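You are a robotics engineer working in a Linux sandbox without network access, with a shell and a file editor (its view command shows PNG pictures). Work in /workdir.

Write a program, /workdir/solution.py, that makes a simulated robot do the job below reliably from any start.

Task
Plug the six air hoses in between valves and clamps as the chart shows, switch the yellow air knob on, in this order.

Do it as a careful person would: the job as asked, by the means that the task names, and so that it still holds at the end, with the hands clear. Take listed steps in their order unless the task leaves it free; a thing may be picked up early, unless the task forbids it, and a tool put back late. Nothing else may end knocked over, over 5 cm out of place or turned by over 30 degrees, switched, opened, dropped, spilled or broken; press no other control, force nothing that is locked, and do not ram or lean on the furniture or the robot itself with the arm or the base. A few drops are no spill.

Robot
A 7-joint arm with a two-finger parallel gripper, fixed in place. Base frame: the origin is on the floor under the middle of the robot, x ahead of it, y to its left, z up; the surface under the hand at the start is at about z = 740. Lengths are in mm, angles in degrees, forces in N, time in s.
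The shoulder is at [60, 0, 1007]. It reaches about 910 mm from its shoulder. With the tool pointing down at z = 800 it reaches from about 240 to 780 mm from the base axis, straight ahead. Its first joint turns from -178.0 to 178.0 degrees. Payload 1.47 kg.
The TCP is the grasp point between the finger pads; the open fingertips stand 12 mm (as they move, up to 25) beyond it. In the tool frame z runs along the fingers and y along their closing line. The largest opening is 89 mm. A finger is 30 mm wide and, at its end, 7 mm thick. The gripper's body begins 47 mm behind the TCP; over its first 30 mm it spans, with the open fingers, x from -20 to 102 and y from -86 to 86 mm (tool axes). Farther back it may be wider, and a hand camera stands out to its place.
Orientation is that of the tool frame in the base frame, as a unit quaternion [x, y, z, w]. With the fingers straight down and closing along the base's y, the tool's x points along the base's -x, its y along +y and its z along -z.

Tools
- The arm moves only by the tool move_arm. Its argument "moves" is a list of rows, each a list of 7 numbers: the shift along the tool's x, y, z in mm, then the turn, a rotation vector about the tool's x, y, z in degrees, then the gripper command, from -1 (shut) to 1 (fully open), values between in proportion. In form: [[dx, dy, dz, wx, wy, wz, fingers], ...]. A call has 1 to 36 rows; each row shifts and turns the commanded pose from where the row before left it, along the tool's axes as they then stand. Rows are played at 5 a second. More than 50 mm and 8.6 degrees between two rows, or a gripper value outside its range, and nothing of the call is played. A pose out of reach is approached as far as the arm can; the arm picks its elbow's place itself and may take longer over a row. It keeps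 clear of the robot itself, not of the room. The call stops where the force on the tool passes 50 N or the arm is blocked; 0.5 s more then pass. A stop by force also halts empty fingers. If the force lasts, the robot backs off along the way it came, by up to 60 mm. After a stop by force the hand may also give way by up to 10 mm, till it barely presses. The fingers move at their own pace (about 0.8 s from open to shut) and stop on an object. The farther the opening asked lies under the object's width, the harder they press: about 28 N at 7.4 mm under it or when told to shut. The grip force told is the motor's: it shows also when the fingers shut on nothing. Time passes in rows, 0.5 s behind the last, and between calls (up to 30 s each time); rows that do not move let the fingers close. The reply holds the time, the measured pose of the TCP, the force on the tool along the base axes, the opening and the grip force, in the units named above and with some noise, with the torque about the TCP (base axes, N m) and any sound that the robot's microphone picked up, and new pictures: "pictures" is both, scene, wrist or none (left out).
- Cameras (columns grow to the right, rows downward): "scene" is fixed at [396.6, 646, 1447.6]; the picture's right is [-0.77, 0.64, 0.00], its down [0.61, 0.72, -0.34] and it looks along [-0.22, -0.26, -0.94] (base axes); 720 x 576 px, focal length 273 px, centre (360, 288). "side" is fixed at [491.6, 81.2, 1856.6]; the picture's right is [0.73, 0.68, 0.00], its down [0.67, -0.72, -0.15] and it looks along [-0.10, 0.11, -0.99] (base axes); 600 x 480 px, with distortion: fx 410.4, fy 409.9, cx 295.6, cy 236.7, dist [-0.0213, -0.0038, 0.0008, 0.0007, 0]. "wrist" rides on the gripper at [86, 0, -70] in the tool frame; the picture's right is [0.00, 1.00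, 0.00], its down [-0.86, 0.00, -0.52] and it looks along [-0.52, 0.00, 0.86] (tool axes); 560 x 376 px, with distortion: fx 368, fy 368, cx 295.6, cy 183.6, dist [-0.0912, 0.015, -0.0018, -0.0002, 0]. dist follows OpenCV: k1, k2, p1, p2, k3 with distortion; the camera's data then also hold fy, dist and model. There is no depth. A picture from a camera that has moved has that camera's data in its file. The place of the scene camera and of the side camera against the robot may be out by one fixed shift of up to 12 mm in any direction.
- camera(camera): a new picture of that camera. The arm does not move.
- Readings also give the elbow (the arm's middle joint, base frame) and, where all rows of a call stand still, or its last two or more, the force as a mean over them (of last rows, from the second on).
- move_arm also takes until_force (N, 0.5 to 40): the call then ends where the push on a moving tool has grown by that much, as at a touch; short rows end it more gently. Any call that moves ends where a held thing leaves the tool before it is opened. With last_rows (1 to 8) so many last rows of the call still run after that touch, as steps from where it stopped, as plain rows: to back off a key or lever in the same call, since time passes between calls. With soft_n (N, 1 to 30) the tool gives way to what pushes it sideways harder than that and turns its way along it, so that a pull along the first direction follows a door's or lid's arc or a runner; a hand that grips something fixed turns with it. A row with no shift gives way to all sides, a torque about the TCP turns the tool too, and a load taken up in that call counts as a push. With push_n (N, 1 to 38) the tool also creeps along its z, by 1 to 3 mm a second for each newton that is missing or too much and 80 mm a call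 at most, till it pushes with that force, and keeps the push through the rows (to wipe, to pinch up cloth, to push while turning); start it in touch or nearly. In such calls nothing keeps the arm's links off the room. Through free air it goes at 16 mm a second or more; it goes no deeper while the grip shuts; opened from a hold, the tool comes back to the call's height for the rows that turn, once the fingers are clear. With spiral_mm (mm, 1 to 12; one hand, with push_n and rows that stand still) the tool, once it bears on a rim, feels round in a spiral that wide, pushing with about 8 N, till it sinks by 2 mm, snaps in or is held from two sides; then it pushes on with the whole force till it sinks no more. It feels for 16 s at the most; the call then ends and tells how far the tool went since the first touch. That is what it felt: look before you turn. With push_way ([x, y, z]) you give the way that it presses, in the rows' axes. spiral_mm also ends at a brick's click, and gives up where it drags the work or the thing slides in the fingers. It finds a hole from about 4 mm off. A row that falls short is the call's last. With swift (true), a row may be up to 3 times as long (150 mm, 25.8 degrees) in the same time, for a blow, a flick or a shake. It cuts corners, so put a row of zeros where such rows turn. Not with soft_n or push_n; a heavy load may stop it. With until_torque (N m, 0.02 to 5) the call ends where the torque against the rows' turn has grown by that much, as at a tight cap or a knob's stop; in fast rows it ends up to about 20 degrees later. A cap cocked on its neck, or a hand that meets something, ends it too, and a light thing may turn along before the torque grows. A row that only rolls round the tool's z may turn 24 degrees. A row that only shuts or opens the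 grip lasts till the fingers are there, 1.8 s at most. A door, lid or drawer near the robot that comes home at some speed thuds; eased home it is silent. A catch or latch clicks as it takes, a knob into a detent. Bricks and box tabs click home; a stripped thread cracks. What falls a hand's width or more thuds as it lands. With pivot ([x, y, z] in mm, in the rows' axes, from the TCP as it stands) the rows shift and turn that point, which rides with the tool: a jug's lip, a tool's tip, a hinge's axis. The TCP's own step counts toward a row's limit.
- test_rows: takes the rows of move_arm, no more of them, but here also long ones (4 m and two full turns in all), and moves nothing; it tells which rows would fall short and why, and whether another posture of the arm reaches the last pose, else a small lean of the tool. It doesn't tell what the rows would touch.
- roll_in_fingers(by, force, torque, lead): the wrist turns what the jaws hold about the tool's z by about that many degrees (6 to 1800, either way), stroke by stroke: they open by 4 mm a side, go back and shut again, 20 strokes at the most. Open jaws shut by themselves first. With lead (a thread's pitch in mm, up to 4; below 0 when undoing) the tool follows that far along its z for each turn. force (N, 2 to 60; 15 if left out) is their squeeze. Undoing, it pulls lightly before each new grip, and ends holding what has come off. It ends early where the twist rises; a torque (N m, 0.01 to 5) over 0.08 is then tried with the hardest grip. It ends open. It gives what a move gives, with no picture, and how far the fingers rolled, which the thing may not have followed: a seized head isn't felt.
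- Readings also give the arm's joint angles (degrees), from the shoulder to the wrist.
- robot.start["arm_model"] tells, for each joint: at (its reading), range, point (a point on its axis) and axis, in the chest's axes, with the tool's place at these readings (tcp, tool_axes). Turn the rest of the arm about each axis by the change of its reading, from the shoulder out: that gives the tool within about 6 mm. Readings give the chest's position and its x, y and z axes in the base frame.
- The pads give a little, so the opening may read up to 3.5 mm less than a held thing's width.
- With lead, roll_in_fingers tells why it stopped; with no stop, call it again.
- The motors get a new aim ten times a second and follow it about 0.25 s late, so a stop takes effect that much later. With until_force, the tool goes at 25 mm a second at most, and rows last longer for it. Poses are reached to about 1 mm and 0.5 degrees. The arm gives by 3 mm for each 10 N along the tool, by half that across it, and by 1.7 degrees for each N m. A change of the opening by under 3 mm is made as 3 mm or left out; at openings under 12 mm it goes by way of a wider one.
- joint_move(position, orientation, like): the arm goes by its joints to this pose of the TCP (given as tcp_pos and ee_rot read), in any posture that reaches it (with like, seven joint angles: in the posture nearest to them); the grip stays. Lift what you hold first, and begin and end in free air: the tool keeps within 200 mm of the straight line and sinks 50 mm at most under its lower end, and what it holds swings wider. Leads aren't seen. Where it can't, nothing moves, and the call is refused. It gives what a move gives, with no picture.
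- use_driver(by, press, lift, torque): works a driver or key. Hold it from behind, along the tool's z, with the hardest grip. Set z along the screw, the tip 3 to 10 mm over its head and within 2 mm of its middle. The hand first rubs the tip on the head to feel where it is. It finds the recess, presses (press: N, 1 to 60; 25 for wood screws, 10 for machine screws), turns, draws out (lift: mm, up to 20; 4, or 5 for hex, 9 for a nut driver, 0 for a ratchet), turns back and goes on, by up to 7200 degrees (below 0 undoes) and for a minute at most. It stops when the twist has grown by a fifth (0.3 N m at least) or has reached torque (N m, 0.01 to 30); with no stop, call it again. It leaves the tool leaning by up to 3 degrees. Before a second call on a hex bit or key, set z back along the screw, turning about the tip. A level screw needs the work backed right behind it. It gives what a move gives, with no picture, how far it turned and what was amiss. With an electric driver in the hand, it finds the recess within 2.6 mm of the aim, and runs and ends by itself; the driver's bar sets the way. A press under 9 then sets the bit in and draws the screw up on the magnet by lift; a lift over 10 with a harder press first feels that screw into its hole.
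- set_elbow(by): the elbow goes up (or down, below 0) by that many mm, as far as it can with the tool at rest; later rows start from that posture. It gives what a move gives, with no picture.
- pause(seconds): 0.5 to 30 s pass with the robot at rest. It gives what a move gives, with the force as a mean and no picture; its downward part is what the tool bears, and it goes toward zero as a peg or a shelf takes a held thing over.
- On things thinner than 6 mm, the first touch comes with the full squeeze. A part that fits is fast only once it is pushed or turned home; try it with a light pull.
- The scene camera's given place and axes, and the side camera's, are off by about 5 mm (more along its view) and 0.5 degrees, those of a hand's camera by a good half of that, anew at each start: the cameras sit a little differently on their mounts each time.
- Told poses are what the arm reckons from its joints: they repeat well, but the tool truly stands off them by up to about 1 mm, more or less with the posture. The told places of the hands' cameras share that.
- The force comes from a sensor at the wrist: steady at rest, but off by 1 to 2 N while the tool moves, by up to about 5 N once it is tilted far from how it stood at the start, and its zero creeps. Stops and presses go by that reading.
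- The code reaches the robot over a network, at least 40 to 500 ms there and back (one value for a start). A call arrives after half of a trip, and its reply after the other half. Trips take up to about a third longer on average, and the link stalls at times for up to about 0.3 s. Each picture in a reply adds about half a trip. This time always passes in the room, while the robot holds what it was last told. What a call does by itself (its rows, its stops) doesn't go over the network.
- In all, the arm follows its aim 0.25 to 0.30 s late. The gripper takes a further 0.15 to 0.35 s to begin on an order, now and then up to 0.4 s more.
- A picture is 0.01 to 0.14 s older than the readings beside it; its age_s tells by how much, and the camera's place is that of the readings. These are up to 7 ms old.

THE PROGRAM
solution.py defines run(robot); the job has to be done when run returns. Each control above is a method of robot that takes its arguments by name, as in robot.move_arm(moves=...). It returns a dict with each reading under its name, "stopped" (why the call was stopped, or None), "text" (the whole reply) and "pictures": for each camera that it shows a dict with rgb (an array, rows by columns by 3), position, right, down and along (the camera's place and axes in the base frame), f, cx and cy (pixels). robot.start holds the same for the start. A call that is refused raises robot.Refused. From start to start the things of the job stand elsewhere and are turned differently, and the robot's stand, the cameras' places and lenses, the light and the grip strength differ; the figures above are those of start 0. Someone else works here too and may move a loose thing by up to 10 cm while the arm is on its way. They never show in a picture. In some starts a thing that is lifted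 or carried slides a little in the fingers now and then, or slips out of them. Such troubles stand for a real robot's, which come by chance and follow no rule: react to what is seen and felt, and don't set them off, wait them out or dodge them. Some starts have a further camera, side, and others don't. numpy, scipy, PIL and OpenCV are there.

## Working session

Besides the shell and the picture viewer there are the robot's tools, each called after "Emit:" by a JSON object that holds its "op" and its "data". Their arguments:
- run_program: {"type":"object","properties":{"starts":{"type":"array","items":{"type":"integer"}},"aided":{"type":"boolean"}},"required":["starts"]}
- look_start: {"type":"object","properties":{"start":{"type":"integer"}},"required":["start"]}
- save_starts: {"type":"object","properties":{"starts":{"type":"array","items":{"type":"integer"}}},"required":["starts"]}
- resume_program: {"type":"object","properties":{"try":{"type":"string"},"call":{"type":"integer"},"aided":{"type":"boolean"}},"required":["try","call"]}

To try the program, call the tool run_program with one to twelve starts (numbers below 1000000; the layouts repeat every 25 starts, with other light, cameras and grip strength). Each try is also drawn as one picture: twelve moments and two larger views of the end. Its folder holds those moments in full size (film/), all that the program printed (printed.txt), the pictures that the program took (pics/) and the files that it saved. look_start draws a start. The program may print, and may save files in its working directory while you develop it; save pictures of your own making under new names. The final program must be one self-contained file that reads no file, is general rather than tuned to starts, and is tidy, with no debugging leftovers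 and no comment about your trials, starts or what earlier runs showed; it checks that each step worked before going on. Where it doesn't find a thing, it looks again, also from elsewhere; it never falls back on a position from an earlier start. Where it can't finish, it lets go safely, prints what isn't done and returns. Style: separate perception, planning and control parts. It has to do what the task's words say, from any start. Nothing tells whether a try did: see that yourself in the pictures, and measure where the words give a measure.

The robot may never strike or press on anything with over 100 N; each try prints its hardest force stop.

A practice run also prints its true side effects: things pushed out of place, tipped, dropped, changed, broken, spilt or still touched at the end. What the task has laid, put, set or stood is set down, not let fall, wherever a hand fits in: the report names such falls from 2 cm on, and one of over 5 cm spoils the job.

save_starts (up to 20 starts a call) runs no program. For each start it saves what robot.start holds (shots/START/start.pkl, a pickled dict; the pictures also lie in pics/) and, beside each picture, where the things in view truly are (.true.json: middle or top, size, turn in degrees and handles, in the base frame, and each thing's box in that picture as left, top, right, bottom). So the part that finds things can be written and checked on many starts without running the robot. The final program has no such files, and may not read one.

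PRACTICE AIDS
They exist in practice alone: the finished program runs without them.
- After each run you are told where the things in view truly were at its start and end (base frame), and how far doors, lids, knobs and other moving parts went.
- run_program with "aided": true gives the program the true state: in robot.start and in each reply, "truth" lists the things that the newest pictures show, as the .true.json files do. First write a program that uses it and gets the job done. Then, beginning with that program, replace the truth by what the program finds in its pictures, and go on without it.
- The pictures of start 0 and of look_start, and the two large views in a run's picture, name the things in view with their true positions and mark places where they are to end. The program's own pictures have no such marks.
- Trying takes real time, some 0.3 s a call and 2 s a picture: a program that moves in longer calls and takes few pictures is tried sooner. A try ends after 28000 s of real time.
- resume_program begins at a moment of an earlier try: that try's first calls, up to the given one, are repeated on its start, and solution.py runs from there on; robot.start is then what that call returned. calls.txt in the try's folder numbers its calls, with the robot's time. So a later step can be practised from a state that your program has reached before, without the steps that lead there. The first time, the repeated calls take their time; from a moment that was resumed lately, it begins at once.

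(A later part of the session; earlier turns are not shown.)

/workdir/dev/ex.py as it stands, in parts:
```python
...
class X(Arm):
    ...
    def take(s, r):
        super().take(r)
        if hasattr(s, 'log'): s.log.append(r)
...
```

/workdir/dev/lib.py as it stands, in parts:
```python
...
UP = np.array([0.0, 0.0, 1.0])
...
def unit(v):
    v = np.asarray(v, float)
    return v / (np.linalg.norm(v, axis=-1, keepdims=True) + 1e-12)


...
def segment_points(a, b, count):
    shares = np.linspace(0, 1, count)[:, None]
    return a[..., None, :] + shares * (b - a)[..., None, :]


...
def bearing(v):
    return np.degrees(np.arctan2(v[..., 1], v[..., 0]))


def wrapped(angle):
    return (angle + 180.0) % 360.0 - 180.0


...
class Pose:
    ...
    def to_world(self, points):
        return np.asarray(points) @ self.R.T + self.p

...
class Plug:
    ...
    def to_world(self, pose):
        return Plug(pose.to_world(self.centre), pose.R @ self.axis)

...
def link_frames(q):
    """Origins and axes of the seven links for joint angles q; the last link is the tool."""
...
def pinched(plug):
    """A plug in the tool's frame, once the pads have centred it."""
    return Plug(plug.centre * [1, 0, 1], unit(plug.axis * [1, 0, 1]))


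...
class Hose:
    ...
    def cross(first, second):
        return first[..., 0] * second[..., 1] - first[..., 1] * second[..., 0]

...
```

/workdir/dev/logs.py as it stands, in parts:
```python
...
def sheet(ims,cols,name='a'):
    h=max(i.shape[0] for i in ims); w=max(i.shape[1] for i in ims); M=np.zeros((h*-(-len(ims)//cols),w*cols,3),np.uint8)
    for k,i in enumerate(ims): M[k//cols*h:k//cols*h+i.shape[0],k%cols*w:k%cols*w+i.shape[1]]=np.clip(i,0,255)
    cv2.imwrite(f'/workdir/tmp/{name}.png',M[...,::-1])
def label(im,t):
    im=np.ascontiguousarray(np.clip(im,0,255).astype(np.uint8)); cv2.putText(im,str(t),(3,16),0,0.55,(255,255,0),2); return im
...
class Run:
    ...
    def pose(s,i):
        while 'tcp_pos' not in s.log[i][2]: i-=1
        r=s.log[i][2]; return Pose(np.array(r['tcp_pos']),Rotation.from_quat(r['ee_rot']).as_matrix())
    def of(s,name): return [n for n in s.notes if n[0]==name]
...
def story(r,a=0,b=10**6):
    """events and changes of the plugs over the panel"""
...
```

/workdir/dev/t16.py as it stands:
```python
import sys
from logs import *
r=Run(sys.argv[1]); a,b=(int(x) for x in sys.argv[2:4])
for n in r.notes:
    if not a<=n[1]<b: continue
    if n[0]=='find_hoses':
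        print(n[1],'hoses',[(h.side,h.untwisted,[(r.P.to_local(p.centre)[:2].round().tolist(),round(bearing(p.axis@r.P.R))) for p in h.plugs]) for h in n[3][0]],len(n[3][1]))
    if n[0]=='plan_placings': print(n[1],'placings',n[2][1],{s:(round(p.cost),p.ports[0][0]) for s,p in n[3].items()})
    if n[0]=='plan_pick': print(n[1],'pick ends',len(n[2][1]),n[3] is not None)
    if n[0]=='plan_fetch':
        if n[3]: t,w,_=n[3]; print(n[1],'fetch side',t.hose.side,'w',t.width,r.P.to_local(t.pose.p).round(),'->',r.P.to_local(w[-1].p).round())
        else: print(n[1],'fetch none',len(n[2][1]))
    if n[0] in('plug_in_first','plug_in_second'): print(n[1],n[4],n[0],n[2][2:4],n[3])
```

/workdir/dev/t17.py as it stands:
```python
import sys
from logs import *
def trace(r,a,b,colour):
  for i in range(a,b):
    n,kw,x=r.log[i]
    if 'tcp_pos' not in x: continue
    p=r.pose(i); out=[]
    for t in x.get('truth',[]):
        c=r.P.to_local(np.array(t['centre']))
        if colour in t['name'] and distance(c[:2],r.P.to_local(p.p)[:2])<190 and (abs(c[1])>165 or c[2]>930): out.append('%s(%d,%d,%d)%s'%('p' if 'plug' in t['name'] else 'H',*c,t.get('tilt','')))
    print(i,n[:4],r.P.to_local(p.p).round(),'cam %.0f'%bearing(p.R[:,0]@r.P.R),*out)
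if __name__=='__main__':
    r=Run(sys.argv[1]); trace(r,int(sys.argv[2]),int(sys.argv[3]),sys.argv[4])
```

```bash
cd /workdir/dev; python3 t16.py 027_start29 0 620 | cut -c1-170 | grep -v "pick ends" | awk '!/hoses/ || prev!~/hoses/ {print} {prev=$0}' | head -70
```

```text
10 placings (('1', 'blue'), ('B', 'blue')) {-1: (174, '1'), 1: (196, '1')}
13 hoses [(1, np.True_, [([-126.0, 266.0], -80), ([-75.0, 275.0], -80)]), (1, np.True_, [([-26.0, 222.0], -75), ([24.0, 238.0], -70)]), (1, np.True_, [([77.0, 269.0], -55
10 47 plug_in_first ((('1', 'blue'), ('B', 'blue')),) None
47 84 plug_in_second (('1', 'blue'), ('B', 'blue')) None
84 placings (('2', 'blue'), ('A', 'blue')) {-1: (147, 'A'), 1: (155, 'A')}
87 hoses [(-1, np.True_, [([-77.0, 273.0], -80), ([-126.0, 268.0], -80)]), (1, np.True_, [([76.0, 268.0], -55), ([122.0, 295.0], -55)])] 4
84 122 plug_in_first ((('2', 'blue'), ('A', 'blue')),) None
122 131 plug_in_second (('A', 'blue'), ('2', 'blue')) ('Setback', 'the loose plug stands where it cannot be taken')
134 hoses [(-1, np.True_, [([122.0, 296.0], -55), ([77.0, 269.0], -55)])] 2
134 fetch side -1 w 14.4 [ 37. 127. 824.] -> [-73. 314. 768.]
153 hoses [(1, np.True_, [([77.0, 269.0], -60), ([120.0, 295.0], -60)])] 3
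165 fetch none 0
150 199 plug_in_first ((('2', 'blue'), ('A', 'blue')),) None
199 233 plug_in_second (('A', 'blue'), ('2', 'blue')) None
233 placings (('1', 'red'), ('B', 'red')) {-1: (192, '1'), 1: (184, '1')}
235 hoses [(1, np.True_, [([-103.0, -235.0], 85), ([-158.0, -230.0], 90)]), (1, np.True_, [([16.0, -300.0], 55), ([-24.0, -267.0], 55)]), (1, np.True_, [([172.0, -257.0],
235 fetch side 1 w 14.4 [  10. -309.  770.] -> [ -10. -321.  770.]
251 hoses [(1, np.True_, [([173.0, -257.0], 60), ([129.0, -230.0], 60)]), (-1, np.True_, [([-136.0, -230.0], 90), ([-119.0, -232.0], 100)]), (-1, np.False_, [([-149.0, -3
251 fetch side 1 w 14.4 [ -46. -359.  770.] -> [ -10. -329.  770.]
233 259 plug_in_first ((('1', 'red'), ('B', 'red')),) ('Setback', 'the arm was stopped: stopped in row 6: the held thing left the tool; the commanded pose is now the meas
262 hoses [(-1, np.True_, [([131.0, -232.0], 60), ([174.0, -256.0], 60)]), (-1, np.True_, [([-136.0, -233.0], 90), ([-118.0, -220.0], 105)]), (-1, np.False_, [([-150.0, -
262 fetch side -1 w 14.4 [ 123. -241.  770.] -> [ 141. -242.  770.]
278 hoses [(1, np.True_, [([66.0, -283.0], -70), ([144.0, -251.0], -55)]), (-1, np.False_, [([-151.0, -371.0], -120), ([-56.0, -378.0], -65)])] 5
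280 fetch side 1 w 14.4 [ -59. -366.  770.] -> [ -29. -388.  770.]
295 hoses [(-1, np.True_, [([-128.0, -222.0], 90), ([-76.0, -224.0], 90)]), (1, np.True_, [([-27.0, -400.0], -90), ([105.0, -362.0], -55)]), (-1, np.True_, [([144.0, -252
260 326 plug_in_first ((('1', 'red'), ('B', 'red')),) None
326 354 plug_in_second (('1', 'red'), ('B', 'red')) None
354 placings (('2', 'red'), ('A', 'red')) {-1: (168, '2')}
356 hoses [(-1, np.True_, [([-129.0, -219.0], 95), ([-75.0, -222.0], 90)]), (1, np.True_, [([66.0, -282.0], -65), ([144.0, -253.0], -55)])] 4
356 fetch side -1 w 14.4 [-129. -227.  766.] -> [ -31. -245.  766.]
372 hoses [(1, np.True_, [([-100.0, -320.0], -60), ([-26.0, -247.0], -35)]), (1, np.True_, [([67.0, -284.0], -70), ([145.0, -253.0], -55)])] 4
354 404 plug_in_first ((('2', 'red'), ('A', 'red')),) None
404 433 plug_in_second (('2', 'red'), ('A', 'red')) None
433 placings (('3', 'blue'), ('C', 'blue')) {1: (122, 'C')}
435 hoses [] 1
456 fetch side 1 w 14.4 [-63. 324. 767.] -> [ -9. 223. 766.]
470 hoses [] 2
472 fetch side 1 w 14.4 [-173.  116.  766.] -> [ -8. 223. 766.]
489 hoses [] 2
497 fetch side 1 w 14.4 [ -8. 228. 766.] -> [ -8. 223. 766.]
512 hoses [] 2
537 fetch side 1 w 14.4 [-190.  111.  768.] -> [-12. 271. 768.]
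552 hoses [] 2
554 fetch side 1 w 14.4 [-178.  225.  766.] -> [ -8. 223. 766.]
433 568 plug_in_first ((('3', 'blue'), ('C', 'blue')),) ('Setback', 'no blue hose came to lie so that it can be picked')
571 hoses [] 2
573 fetch side -1 w 14.4 [-183.  115.  766.] -> [-57. 322. 766.]
590 hoses [] 2
592 fetch side 1 w 14.4 [-209.  172.  766.] -> [ -8. 223. 766.]
608 hoses [] 2
569 702 plug_in_first ((('3', 'blue'), ('C', 'blue')),) ('Setback', 'no blue hose came to lie so that it can be picked')
```

```bash
cd /workdir/dev; python3 t18.py 027_start2[689] 027_start3[0-4] 2>&1 | head -0; python3 t18.py $(cd ../runs; ls -d 027_*) | cut -c1-175 | sed 's/views 3 //; s/ fit [0-9.]*//; s/ err [0-9.]*//'
```

```text
== 027_start26
49 1blue>B plan [[-49, 130], [-58, 128]] at [-20. 107. 774.] tilt 10 cost 63 psi -124>90 
144 Ablue>2 plan [[76, 179]] at [ 81. 174. 766.] tilt 11 cost 124 psi -47>15 ('Setback', 'the plug did not find its port')
227 Ablue>2 plan [[76, 179]] at [ 79. 171. 765.] tilt 12 cost 130 psi -49>75 
312 1red>B plan [[-96, 128], [-146, 24]] at [-102.  126.  774.] tilt 3 cost 107 psi -121>90 
399 2red>A plan [[-146, 24]] at [-135.   15.  764.] tilt 8 cost 223 psi -56>-60 
528 Cblue>3 plan [[50, -194]] at [  42. -189.  765.] tilt 12 cost 70 psi 78>45 
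615 3red>C plan [[-146, -24]] at [-138.  -42.  764.] tilt 7 cost 93 psi 53>90 
 seat calls [19, 20, 21, 61, 18, 12, 18, 18, 12, 64, 18, 18, 14] held[0.87, 0.89, 0.89, 0.88, 0.93, 0.9, 0.85, 0.9, 0.85, 0.91, 0.88, 0.89, 0.89] pulls 0
 withdraw calls [2, 2, 2, 2, 2, 2, 2, 2, 2, 2, 2, 2, 2] sounds Counter({'snap': 12, 'click': 1}) maxF 21
== 027_start28
42 1blue>B plan [[-49, 130], [-58, 128]] at [-52. 123. 775.] tilt 12 cost 74 psi -130>75 
110 Ablue>2 plan [[-47, 138], [76, 179]] at [-21. 143. 775.] tilt 8 cost 88 psi -63>-0 
188 1red>B plan [[-74, 132], [-146, 24]] at [-96. 115. 775.] tilt 5 cost 95 psi -131>75 
279 2red>A plan [[-146, 24]] at [-137.   15.  763.] tilt 8 cost 92 psi -71>-90 
370 Cblue>3 plan [[50, -194]] at [  30. -190.  766.] tilt 6 cost 63 psi 56>30 
460 3red>C plan [[-137, -5]] at [-130.  -27.  763.] tilt 7 cost 123 psi 12>75 
 seat calls [14, 16, 16, 19, 20, 20, 18, 18, 18, 19, 19, 21] held[0.88, 0.86, 0.84, 0.83, 0.85, 0.83, 0.86, 0.83, 0.86, 0.88, 0.9, 0.83] pulls 0
 withdraw calls [2, 2, 2, 2, 2, 2, 2, 2, 2, 2, 2, 2] sounds Counter({'snap': 12, 'click': 1}) maxF 20
== 027_start29
47 1blue>B plan [[-94, 104], [-11, 113]] at [-84.  97. 774.] tilt 9 cost 93 psi -137>60 
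122 Ablue>2 plan [[76, 179], [-35, 116]] views 4 at [127.  96. 771.] tilt 37 ('Setback', 'the loose plug stands where it cannot be taken')
199 Ablue>2 plan [[76, 179], [-35, 116]] at [-42. 143. 775.] tilt 12 cost 69 psi 26>45 
326 1red>B plan [[-46, 124], [-146, 24]] at [-140.   57.  763.] tilt 7 cost 104 psi 29>75 
404 2red>A plan [[-146, 24]] at [-135.   11.  763.] tilt 6 cost 110 psi -54>-90 
 seat calls [19, 18, 18, 18, 18, 16, 12, 18, 12] held[0.9, 0.87, 0.87, 0.85, 0.88, 0.87, 0.87, 0.88, 0.81] pulls 0
 withdraw calls [2, 2, 2, 1, 2, 2, 1, 2, 2, 2, 2, 1, 1, 1, 1, 1, 2, 1, 2, 2] sounds Counter({'snap': 9, 'pop': 1, 'thud': 1}) maxF 16
== 027_start30
49 1blue>B plan [[-94, 104]] at [-91.  85. 776.] tilt 6 cost 112 psi -39>90 
139 Ablue>2 plan [[76, 179], [-34, 98]] at [ 85. 172. 765.] tilt 9 cost 125 psi -47>15 
209 1red>B plan [[-53, 130], [-146, 24]] at [-25. 147. 774.] tilt 20 cost 141 psi -37>-90 
302 2red>A plan [[-146, 24]] at [-127.   23.  764.] tilt 10 cost 111 psi -19>-75 
390 Cblue>3 plan [[50, -194]] at [  31. -190.  764.] tilt 5 cost 67 psi 84>45 
478 3red>C plan [[-146, -24]] at [-138.  -34.  764.] tilt 6 cost 95 psi 53>75 
 seat calls [20, 18, 18, 18, 14, 18, 19, 18, 18, 18, 20, 19] held[0.89, 0.89, 0.89, 0.88, 0.88, 0.84, 0.86, 0.82, 0.9, 0.88, 0.88, 0.84] pulls 0
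 withdraw calls [2, 2, 2, 2, 2, 2, 2, 2, 2, 2, 2, 2] sounds Counter({'snap': 12, 'click': 1}) maxF 20
== 027_start31
79 1blue>B plan [[-49, 130], [-58, 128]] at [-67. 116. 776.] tilt 12 cost 67 psi -114>90 
170 Ablue>2 plan [[-47, 138], [76, 179]] at [-39. 142. 776.] tilt 9 cost 84 psi 27>75 
242 1red>B plan [[-96, 128], [-146, 24]] at [-122.  108.  764.] tilt 4 cost 89 psi -117>75 
344 2red>A plan [[-146, 24]] at [-138.   13.  765.] tilt 6 cost 89 psi -70>-90 
431 Cblue>3 plan [[50, -194]] at [  29. -188.  765.] tilt 6 cost 66 psi 83>45 
497 3red>C plan [[-146, -24]] at [-124.   -8.  764.] tilt 19 cost 197 psi 33>75 
 seat calls [18, 16, 12, 18, 18, 18, 18, 18, 18, 18, 14, 20] held[0.9, 0.84, 0.82, 0.89, 0.88, 0.84, 0.87, 0.8, 0.88, 0.89, 0.87, 0.85] pulls 0
 withdraw calls [1, 2, 2, 1, 2, 2, 2, 2, 2, 2, 2, 2, 2, 2] sounds Counter({'snap': 12, 'thud': 1, 'click': 1}) maxF 20
== 027_start32
61 1blue>B plan [[-94, 104]] at [-120.  104.  765.] tilt 12 cost 85 psi 43>105 ('Setback', 'the plug does not lie well in the fingers')
83 1blue>B plan [[-94, 104]] views 4 at [-120.   96.  766.] tilt 7 cost 93 psi -77>60 
212 Ablue>2 plan [[76, 179]] views 5 ('Setback', 'the loose plug was not found')
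349 Ablue>2 plan [[76, 179]] at [ 68. 175. 766.] tilt 4 cost 112 psi -49>0 
425 1red>B plan [[-46, 124], [-146, 24]] at [-133.   19.  764.] tilt 10 cost 87 psi 49>75 
497 2red>A plan [[-146, 24]] at [-135.   14.  763.] tilt 6 cost 98 psi -39>-75 
588 Cblue>3 plan [[50, -194]] at [ -3. -23. 782.] tilt 51 ('Setback', 'the loose plug stands where it cannot be taken')
 seat calls [18, 1, 18, 16, 12, 20, 18, 18, 18, 18, 12] held[0.88, 0.37, 0.85, 0.79, 0.81, 0.83, 0.79, 0.81, 0.85, 0.75, 0.88] pulls 0
 withdraw calls [2, 2, 2, 2, 1, 2, 2, 2, 2, 2, 2, 2, 1, 2, 1, 1, 1, 1, 1, 1, 1] sounds Counter({'snap': 10, 'pop': 2}) maxF 16
== 027_start33
62 1blue>B plan [[-49, 130], [-49, 126]] at [-38. 120. 775.] tilt 8 cost 83 psi -113>60 
147 Ablue>2 plan [[76, 179], [-34, 98]] at [ 98. 171. 764.] tilt 13 cost 119 psi -58>15 
221 1red>B plan [[-74, 132], [-146, 24]] at [-47. 142. 773.] tilt 16 cost 147 psi -111>-90 
285 2red>A plan [[-146, 24]] at [-142.   10.  763.] tilt 4 cost 91 psi -57>-75 
347 Cblue>3 plan [[50, -194]] at [  26. -189.  764.] tilt 3 cost 59 psi 102>30 
421 3red>C plan [[-146, -24]] at [-138.  -35.  763.] tilt 5 cost 110 psi 41>90 
 seat calls [18, 12, 20, 18, 18, 12, 17, 12, 12, 20, 19, 18] held[0.9, 0.88, 0.88, 0.86, 0.89, 0.83, 0.87, 0.82, 0.9, 0.88, 0.89, 0.87] pulls 0
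 withdraw calls [2, 2, 2, 2, 2, 2, 2, 2, 2, 2, 2, 2] sounds Counter({'snap': 12, 'click': 1}) maxF 19
== 027_start34
50 1blue>B plan [[-49, 130], [-58, 128]] at [-28. 114. 775.] tilt 5 cost 70 psi -122>75 
141 Ablue>2 plan [[76, 179]] at [ 83. 172. 765.] tilt 15 cost 133 psi -69>15 
237 1red>B plan [[-74, 132]] at [-94. 115. 775.] tilt 5 cost 92 psi -130>75 
325 2red>A plan [[-146, 24]] at [-133.   11.  763.] tilt 10 cost 101 psi -43>-90 
413 Cblue>3 plan [[50, -194]] at [  29. -188.  765.] tilt 7 cost 59 psi 98>30 
487 3red>C plan [[-146, -24]] at [-135.  -38.  763.] tilt 8 cost 125 psi 36>90 
 seat calls [20, 18, 18, 16, 20, 18, 18, 18, 18, 20, 18, 15] held[0.85, 0.87, 0.85, 0.86, 0.89, 0.84, 0.88, 0.82, 0.87, 0.9, 0.87, 0.89] pulls 0
 withdraw calls [2, 2, 2, 2, 2, 2, 2, 2, 2, 2, 2, 2] sounds Counter({'snap': 12, 'click': 1}) maxF 23
```

```bash
cd /workdir/dev; python3 - <<'EOF'
from logs import *
from t17 import trace
r=Run('027_start29'); q=Run('027_start32')
story(r,85,131); trace(r,139,150,'blue')
print([c for c in q.views if 180<c<350]); print([c for c in q.views if 560<c<700])
story(q,170,240); story(q,540,600)
def im(r,c,t): 
    c=min(r.views,key=lambda k:abs(k-c)); return label(cv2.resize(r.views[c].rgb,None,fx=.7,fy=.7),'%s:%d'%(t,c))
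sheet([im(r,c,29) for c in (86,101,124,126,152,469,488,511)]+[im(q,c,32) for c in (214,216,219,221,590,592,595,650)],4)
EOF
```

```text
85 b(33,1,797)0 b(-31,48,799)1 | 87 grasp | 97 b(-189,172,851)20 b(-6,173,1127)41 | 98 b(148,123,972)23 b(30,145,1158)1 | 99 b(124,70,813)16 b(30,146,1038)1 | 100 b(129,63,815)17 | 101 b(127,92,770)31 b(33,113,849)1 | 102 seat_plug Ablue | 103 b(126,94,770)32 b(33,112,821)2 | 104 b(35,111,814)2 | 105 b(127,96,770)35 b(35,113,809)2 | 106 b(37,111,814)2 | 107 b(37,111,811)2 | 108 b(31,113,813)2 | 109 b(32,113,810)2 | 110 b(34,112,814)3 | 111 b(35,113,808)1 | 115 b(33,113,803)1 | 118 b(34,113,797)1 snap | 122 plug_in_second | 
139 move [ 37. 127. 824.] cam 75 p(75,269,748)91 p(119,296,748)91
140 move [ 38. 126. 826.] cam 75 p(75,269,748)91 p(119,296,748)91
141 move [ 38. 127. 831.] cam 75 p(75,269,748)91 p(119,296,748)91
142 move [ 38. 127. 836.] cam 74 p(75,269,748)91 p(119,296,748)91
143 move [ -86.  120. 1231.] cam 75 H(-60,26,1148) p(4,28,977)16 p(-90,106,1204)2
144 join [ -50.  173. 1162.] cam 59 H(-57,83,1056) p(-39,160,1137)31 p(75,269,748)91
145 join [ -48.  260. 1098.] cam 25 H(-73,236,936) p(-127,170,761)28 p(-23,271,1083)89 H(40,379,744) p(75,269,748)91 p(119,296,748)91
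146 move [-73. 314. 797.] cam 25 H(-102,238,755) p(-48,326,782)87 H(40,379,744) p(75,269,748)91
147 move [-73. 315. 767.] cam 24 H(-115,221,763) p(-49,327,751)86 H(40,379,744) p(75,269,748)91
148 move [-73. 314. 767.] cam 24 H(-117,227,763) p(-54,327,748)91 H(40,379,744) p(75,269,748)91
149 move [-74. 314. 857.] cam 24 H(-117,227,763) p(-54,327,748)91 H(40,379,744) p(75,269,748)91
[183, 194, 213, 215, 218, 221, 223, 226, 228, 230, 232, 234, 236, 240, 260, 262, 264, 266, 268, 271, 273, 288, 290, 292, 294, 296, 298, 300, 304, 316, 318, 320, 322, 325, 335]
[563, 574, 589, 591, 594, 617, 619, 621, 623, 625, 627, 629, 631, 634, 637, 640, 642, 656, 658, 660, 662, 664, 666, 668, 670, 673, 676, 679, 682, 695, 697, 699]
170 b(33,1,798)1 b(-31,48,799)1 | 180 grasp | 189 b(-80,97,826)16 | 190 b(47,57,896)5 b(31,144,1157)1 | 191 b(139,57,806)21 b(31,145,1038)1 | 192 b(124,80,796)17 | 193 b(130,97,772)19 b(32,113,847)1 | 194 seat_plug Ablue | 195 b(128,100,773)9 b(33,114,821)2 | 196 b(34,113,813)2 | 197 b(34,113,809)2 | 198 b(38,111,813)1 | 199 b(37,113,811)1 | 200 b(31,113,813)1 | 201 b(33,113,809)2 | 203 b(33,113,807)2 | 205 b(33,113,803)2 | 208 b(33,113,798)1 snap | 212 plug_in_second | 224 recover !!the loose plug was not found | 225 unplug | 
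540 b(33,1,798)1 b(-31,48,799)1 b(33,113,797)1 b(-31,0,799)1 r(-69,1,800)2 r(103,112,797)1 r(103,0,798)2 r(-69,48,800)2 | 548 set_down | 560 grasp | 569 b(-120,-79,1009)17 b(-41,58,1282)67 | 570 b(63,-39,894)14 b(37,-142,1159)9 | 571 b(48,-13,810)22 b(37,-142,1040)9 | 573 b(-3,-24,783)46 b(30,-111,849)8 | 574 seat_plug Cblue | 575 b(33,-112,822)5 | 576 b(34,-112,814)5 | 577 b(-2,-23,782)51 b(35,-112,808)3 | 581 b(-2,-22,780)57 b(34,-112,803)0 | 583 b(34,-112,801)1 | 584 b(34,-112,797)1 snap | 588 plug_in_second | 595 recover !!the loose plug stands where it cannot be | 596 unplug grasp | 
```

View /workdir/tmp/a.png

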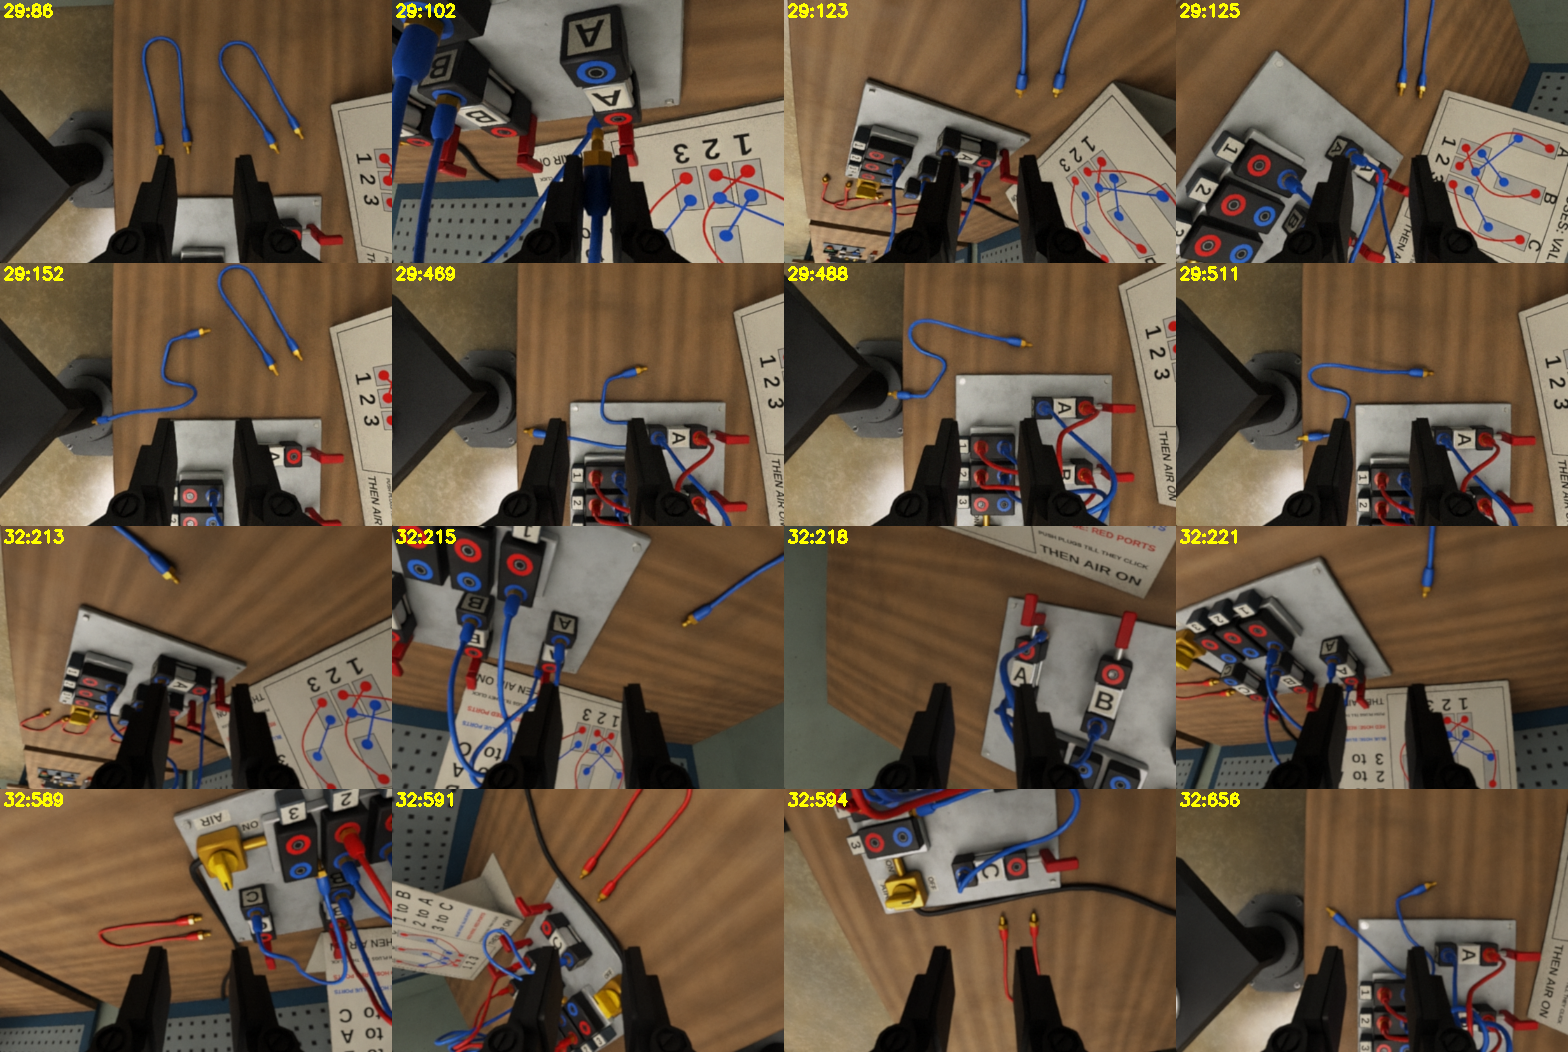

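```bash
cd /workdir/dev; cat > t21.py <<'EOF'
from logs import *
import sys,glob
for name in sys.argv[1:]:
    r=Run(name); out=[]
    for n in r.of('plug_in_first'):
        pk=[m for m in r.of('plan_pick') if n[1]<=m[1]<=n[4] and m[3]]
        sp=[m for m in r.of('seat_plug') if n[1]<=m[1]<=n[4]]
        if not pk or not sp: continue
        g=[m for m in r.of('grasp') if n[1]<=m[1]<=n[4]][-1]; take=pk[-1][3]; side=take.hose.side; grip=pinched(g[3])
        a=g[4]-1; js=[i for i in range(a,sp[0][1]) if 'joint angles' in r.log[i][2] and (i==a or r.log[i][0]=='joint_move')]
        q=np.vstack([segment_points(np.array(r.log[i][2]['joint angles']),np.array(r.log[j][2]['joint angles']),12) for i,j in zip(js,js[1:])])
        R=link_frames(q)[1][:,6]; gt=np.einsum('nji,j->ni',R,-UP)
        fwd=unit(np.array([0,0,1.])-grip.axis*grip.axis[2]); nat=-side*np.cross(-grip.axis,fwd)
        ga,gf,gn=gt@grip.axis,gt@fwd,gt@nat
        seat=sp[0][2][4]; port=sp[0][2][2]; pi=[i for i in range(a,sp[0][1]) if r.log[i][0]=='pause'][0]
        h=r.pose(pi).to_world(grip.centre)
        ts=[np.array(t['centre'])-h for t in r.log[pi][2].get('truth',[]) if 'plug' in t['name'] and port[1] in t['name'] and t['centre'][2]>803]
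        ts=[t for t in ts if 40<np.linalg.norm(t)<300]
        hang='%4.0f r%3.0f d%3.0f'%(-side*wrapped(bearing(ts[0])-bearing(seat.R[:,2])),np.hypot(*ts[0][:2]),-ts[0][2]) if ts else '-'
        T=r.log[js[-1]][2]['time_s']-r.log[a][2]['time_s']
        out.append('%s s%2d nat %3.0f..%3.0f fwd %3.0f ax %3.0f hang %s'%(port[0]+port[1][0],side,100*gn.min(),100*gn.max(),100*gf.min(),100*ga.min(),hang))
    print(name[4:],' | '.join(o for o in out if not o.endswith('-')))
EOF
python3 t21.py $(cd ../runs; ls -d 026_* 027_*)
```

```text
start0 1b s-1 nat -24.. -0 fwd  -1 ax   1 hang   53 r 78 d139 | Ab s-1 nat -67..  0 fwd  -1 ax   1 hang   40 r 82 d144 | 1r s 1 nat  -0.. 70 fwd  -4 ax   4 hang   81 r 73 d129 | 2r s-1 nat  -0.. 70 fwd  -2 ax   2 hang   78 r 73 d132
start13 1b s 1 nat -59..  0 fwd  -1 ax   2 hang   59 r 78 d133 | Ab s 1 nat -15..  0 fwd  -0 ax   1 hang   60 r 78 d142 | 1r s-1 nat  -8.. 13 fwd  -1 ax   1 hang   73 r 73 d127 | 2r s-1 nat  -0.. 70 fwd  -1 ax   1 hang   75 r 75 d133 | Cb s 1 nat -72..  0 fwd  -2 ax   1 hang   58 r 93 d139
start17 1b s-1 nat  -4..  0 fwd  -1 ax   1 hang   67 r 62 d130 | Ab s 1 nat  -0.. 42 fwd  -1 ax   1 hang   66 r 78 d141 | 1r s-1 nat -18..  0 fwd  -1 ax   1 hang   64 r 76 d133 | Cb s 1 nat -71..  0 fwd  -5 ax   0 hang    2 r104 d182
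start2 1b s-1 nat -23..  0 fwd  -1 ax   2 hang   69 r 73 d132 | Ab s 1 nat   0.. 67 fwd  -5 ax   5 hang   95 r 72 d128 | 1r s-1 nat -54..  0 fwd  -2 ax   2 hang   57 r105 d154 | 2r s-1 nat  -0.. 72 fwd  -3 ax   1 hang   76 r 76 d134 | Cb s 1 nat   0.. 68 fwd -51 ax -15 hang   77 r 71 d138
start26 1b s 1 nat   0.. 59 fwd  -2 ax   2 hang   74 r 81 d132 | Ab s-1 nat -66..  0 fwd  -0 ax   0 hang   45 r 79 d140 | 1r s-1 nat -28.. 12 fwd  -1 ax   1 hang   64 r 63 d135 | 2r s-1 nat  -0.. 24 fwd  -2 ax   2 hang   69 r 74 d132 | Cb s 1 nat  -0.. 91 fwd -37 ax   1 hang   58 r 79 d140
start28 1b s 1 nat  -0.. 66 fwd  -1 ax   0 hang   48 r 81 d142 | Ab s 1 nat   0.. 70 fwd  -1 ax   1 hang   65 r 77 d134 | 1r s-1 nat  -0.. 73 fwd  -1 ax   1 hang   80 r 73 d127 | Cb s 1 nat  -0.. 88 fwd  -8 ax   0 hang   80 r 74 d128 | 3r s-1 nat  -0.. 59 fwd   2 ax  -2 hang   78 r 75 d130
start29 1b s-1 nat -19.. -0 fwd  -2 ax   2 hang   51 r 71 d140 | Ab s-1 nat -85..  0 fwd -21 ax   1 hang  -24 r129 d223 | Ab s 1 nat  -0.. 70 fwd  -2 ax   1 hang   80 r 74 d130 | 1r s 1 nat  -0.. 68 fwd  -1 ax   1 hang   94 r 72 d129 | 2r s-1 nat  -0.. 32 fwd  -2 ax   3 hang   71 r 76 d133
start30 1b s-1 nat  -9..  0 fwd  -0 ax  -0 hang   68 r 77 d131 | Ab s-1 nat -69..  0 fwd  -2 ax   0 hang   46 r 81 d134 | 1r s-1 nat -40..  0 fwd  -2 ax   2 hang   27 r 54 d137 | 2r s-1 nat  -0.. 26 fwd  -2 ax   2 hang   64 r 70 d129 | Cb s 1 nat  -4.. 90 fwd -14 ax -14 hang   81 r 73 d129
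start31 1b s-1 nat  -5..  8 fwd  -2 ax   2 hang   62 r 61 d134 | Ab s 1 nat -34..  0 fwd  -2 ax   2 hang   63 r 76 d134 | 1r s-1 nat  -0.. 54 fwd  -2 ax   1 hang   78 r 75 d130 | Cb s 1 nat   0.. 81 fwd -18 ax  -0 hang   79 r 74 d130 | 3r s-1 nat  -0.. 15 fwd   1 ax  -1 hang   59 r 77 d138
start32 1b s-1 nat   0.. 36 fwd  -1 ax   1 hang   69 r 74 d134 | Ab s-1 nat -48..  0 fwd  -2 ax   2 hang   69 r 74 d129 | 1r s 1 nat -26..  0 fwd  -3 ax   2 hang   64 r 71 d134 | 2r s-1 nat   0.. 67 fwd  -2 ax   2 hang   72 r 74 d134 | Cb s 1 nat   0.. 80 fwd  -4 ax  -3 hang -101 r131 d229
start33 1b s 1 nat -59..  0 fwd  -2 ax   1 hang   64 r 75 d131 | Ab s-1 nat -73..  0 fwd  -4 ax   2 hang   41 r 83 d144 | 1r s-1 nat -72.. -0 fwd  -1 ax   1 hang   36 r 81 d151 | 2r s-1 nat  -0.. 70 fwd  -4 ax   3 hang   76 r 73 d129 | Cb s 1 nat   0.. 88 fwd -16 ax  -2 hang   80 r 75 d131
start34 1b s 1 nat  -0.. 80 fwd  -2 ax   2 hang   79 r 76 d129 | Ab s-1 nat -70.. -0 fwd  -3 ax   2 hang   49 r 75 d137 | 2r s-1 nat  -0.. 73 fwd  -2 ax  -0 hang   77 r 76 d130 | Cb s 1 nat   0.. 78 fwd -14 ax   2 hang   83 r 72 d129 | 3r s-1 nat  -0.. 69 fwd  -1 ax   0 hang   78 r 73 d128
```

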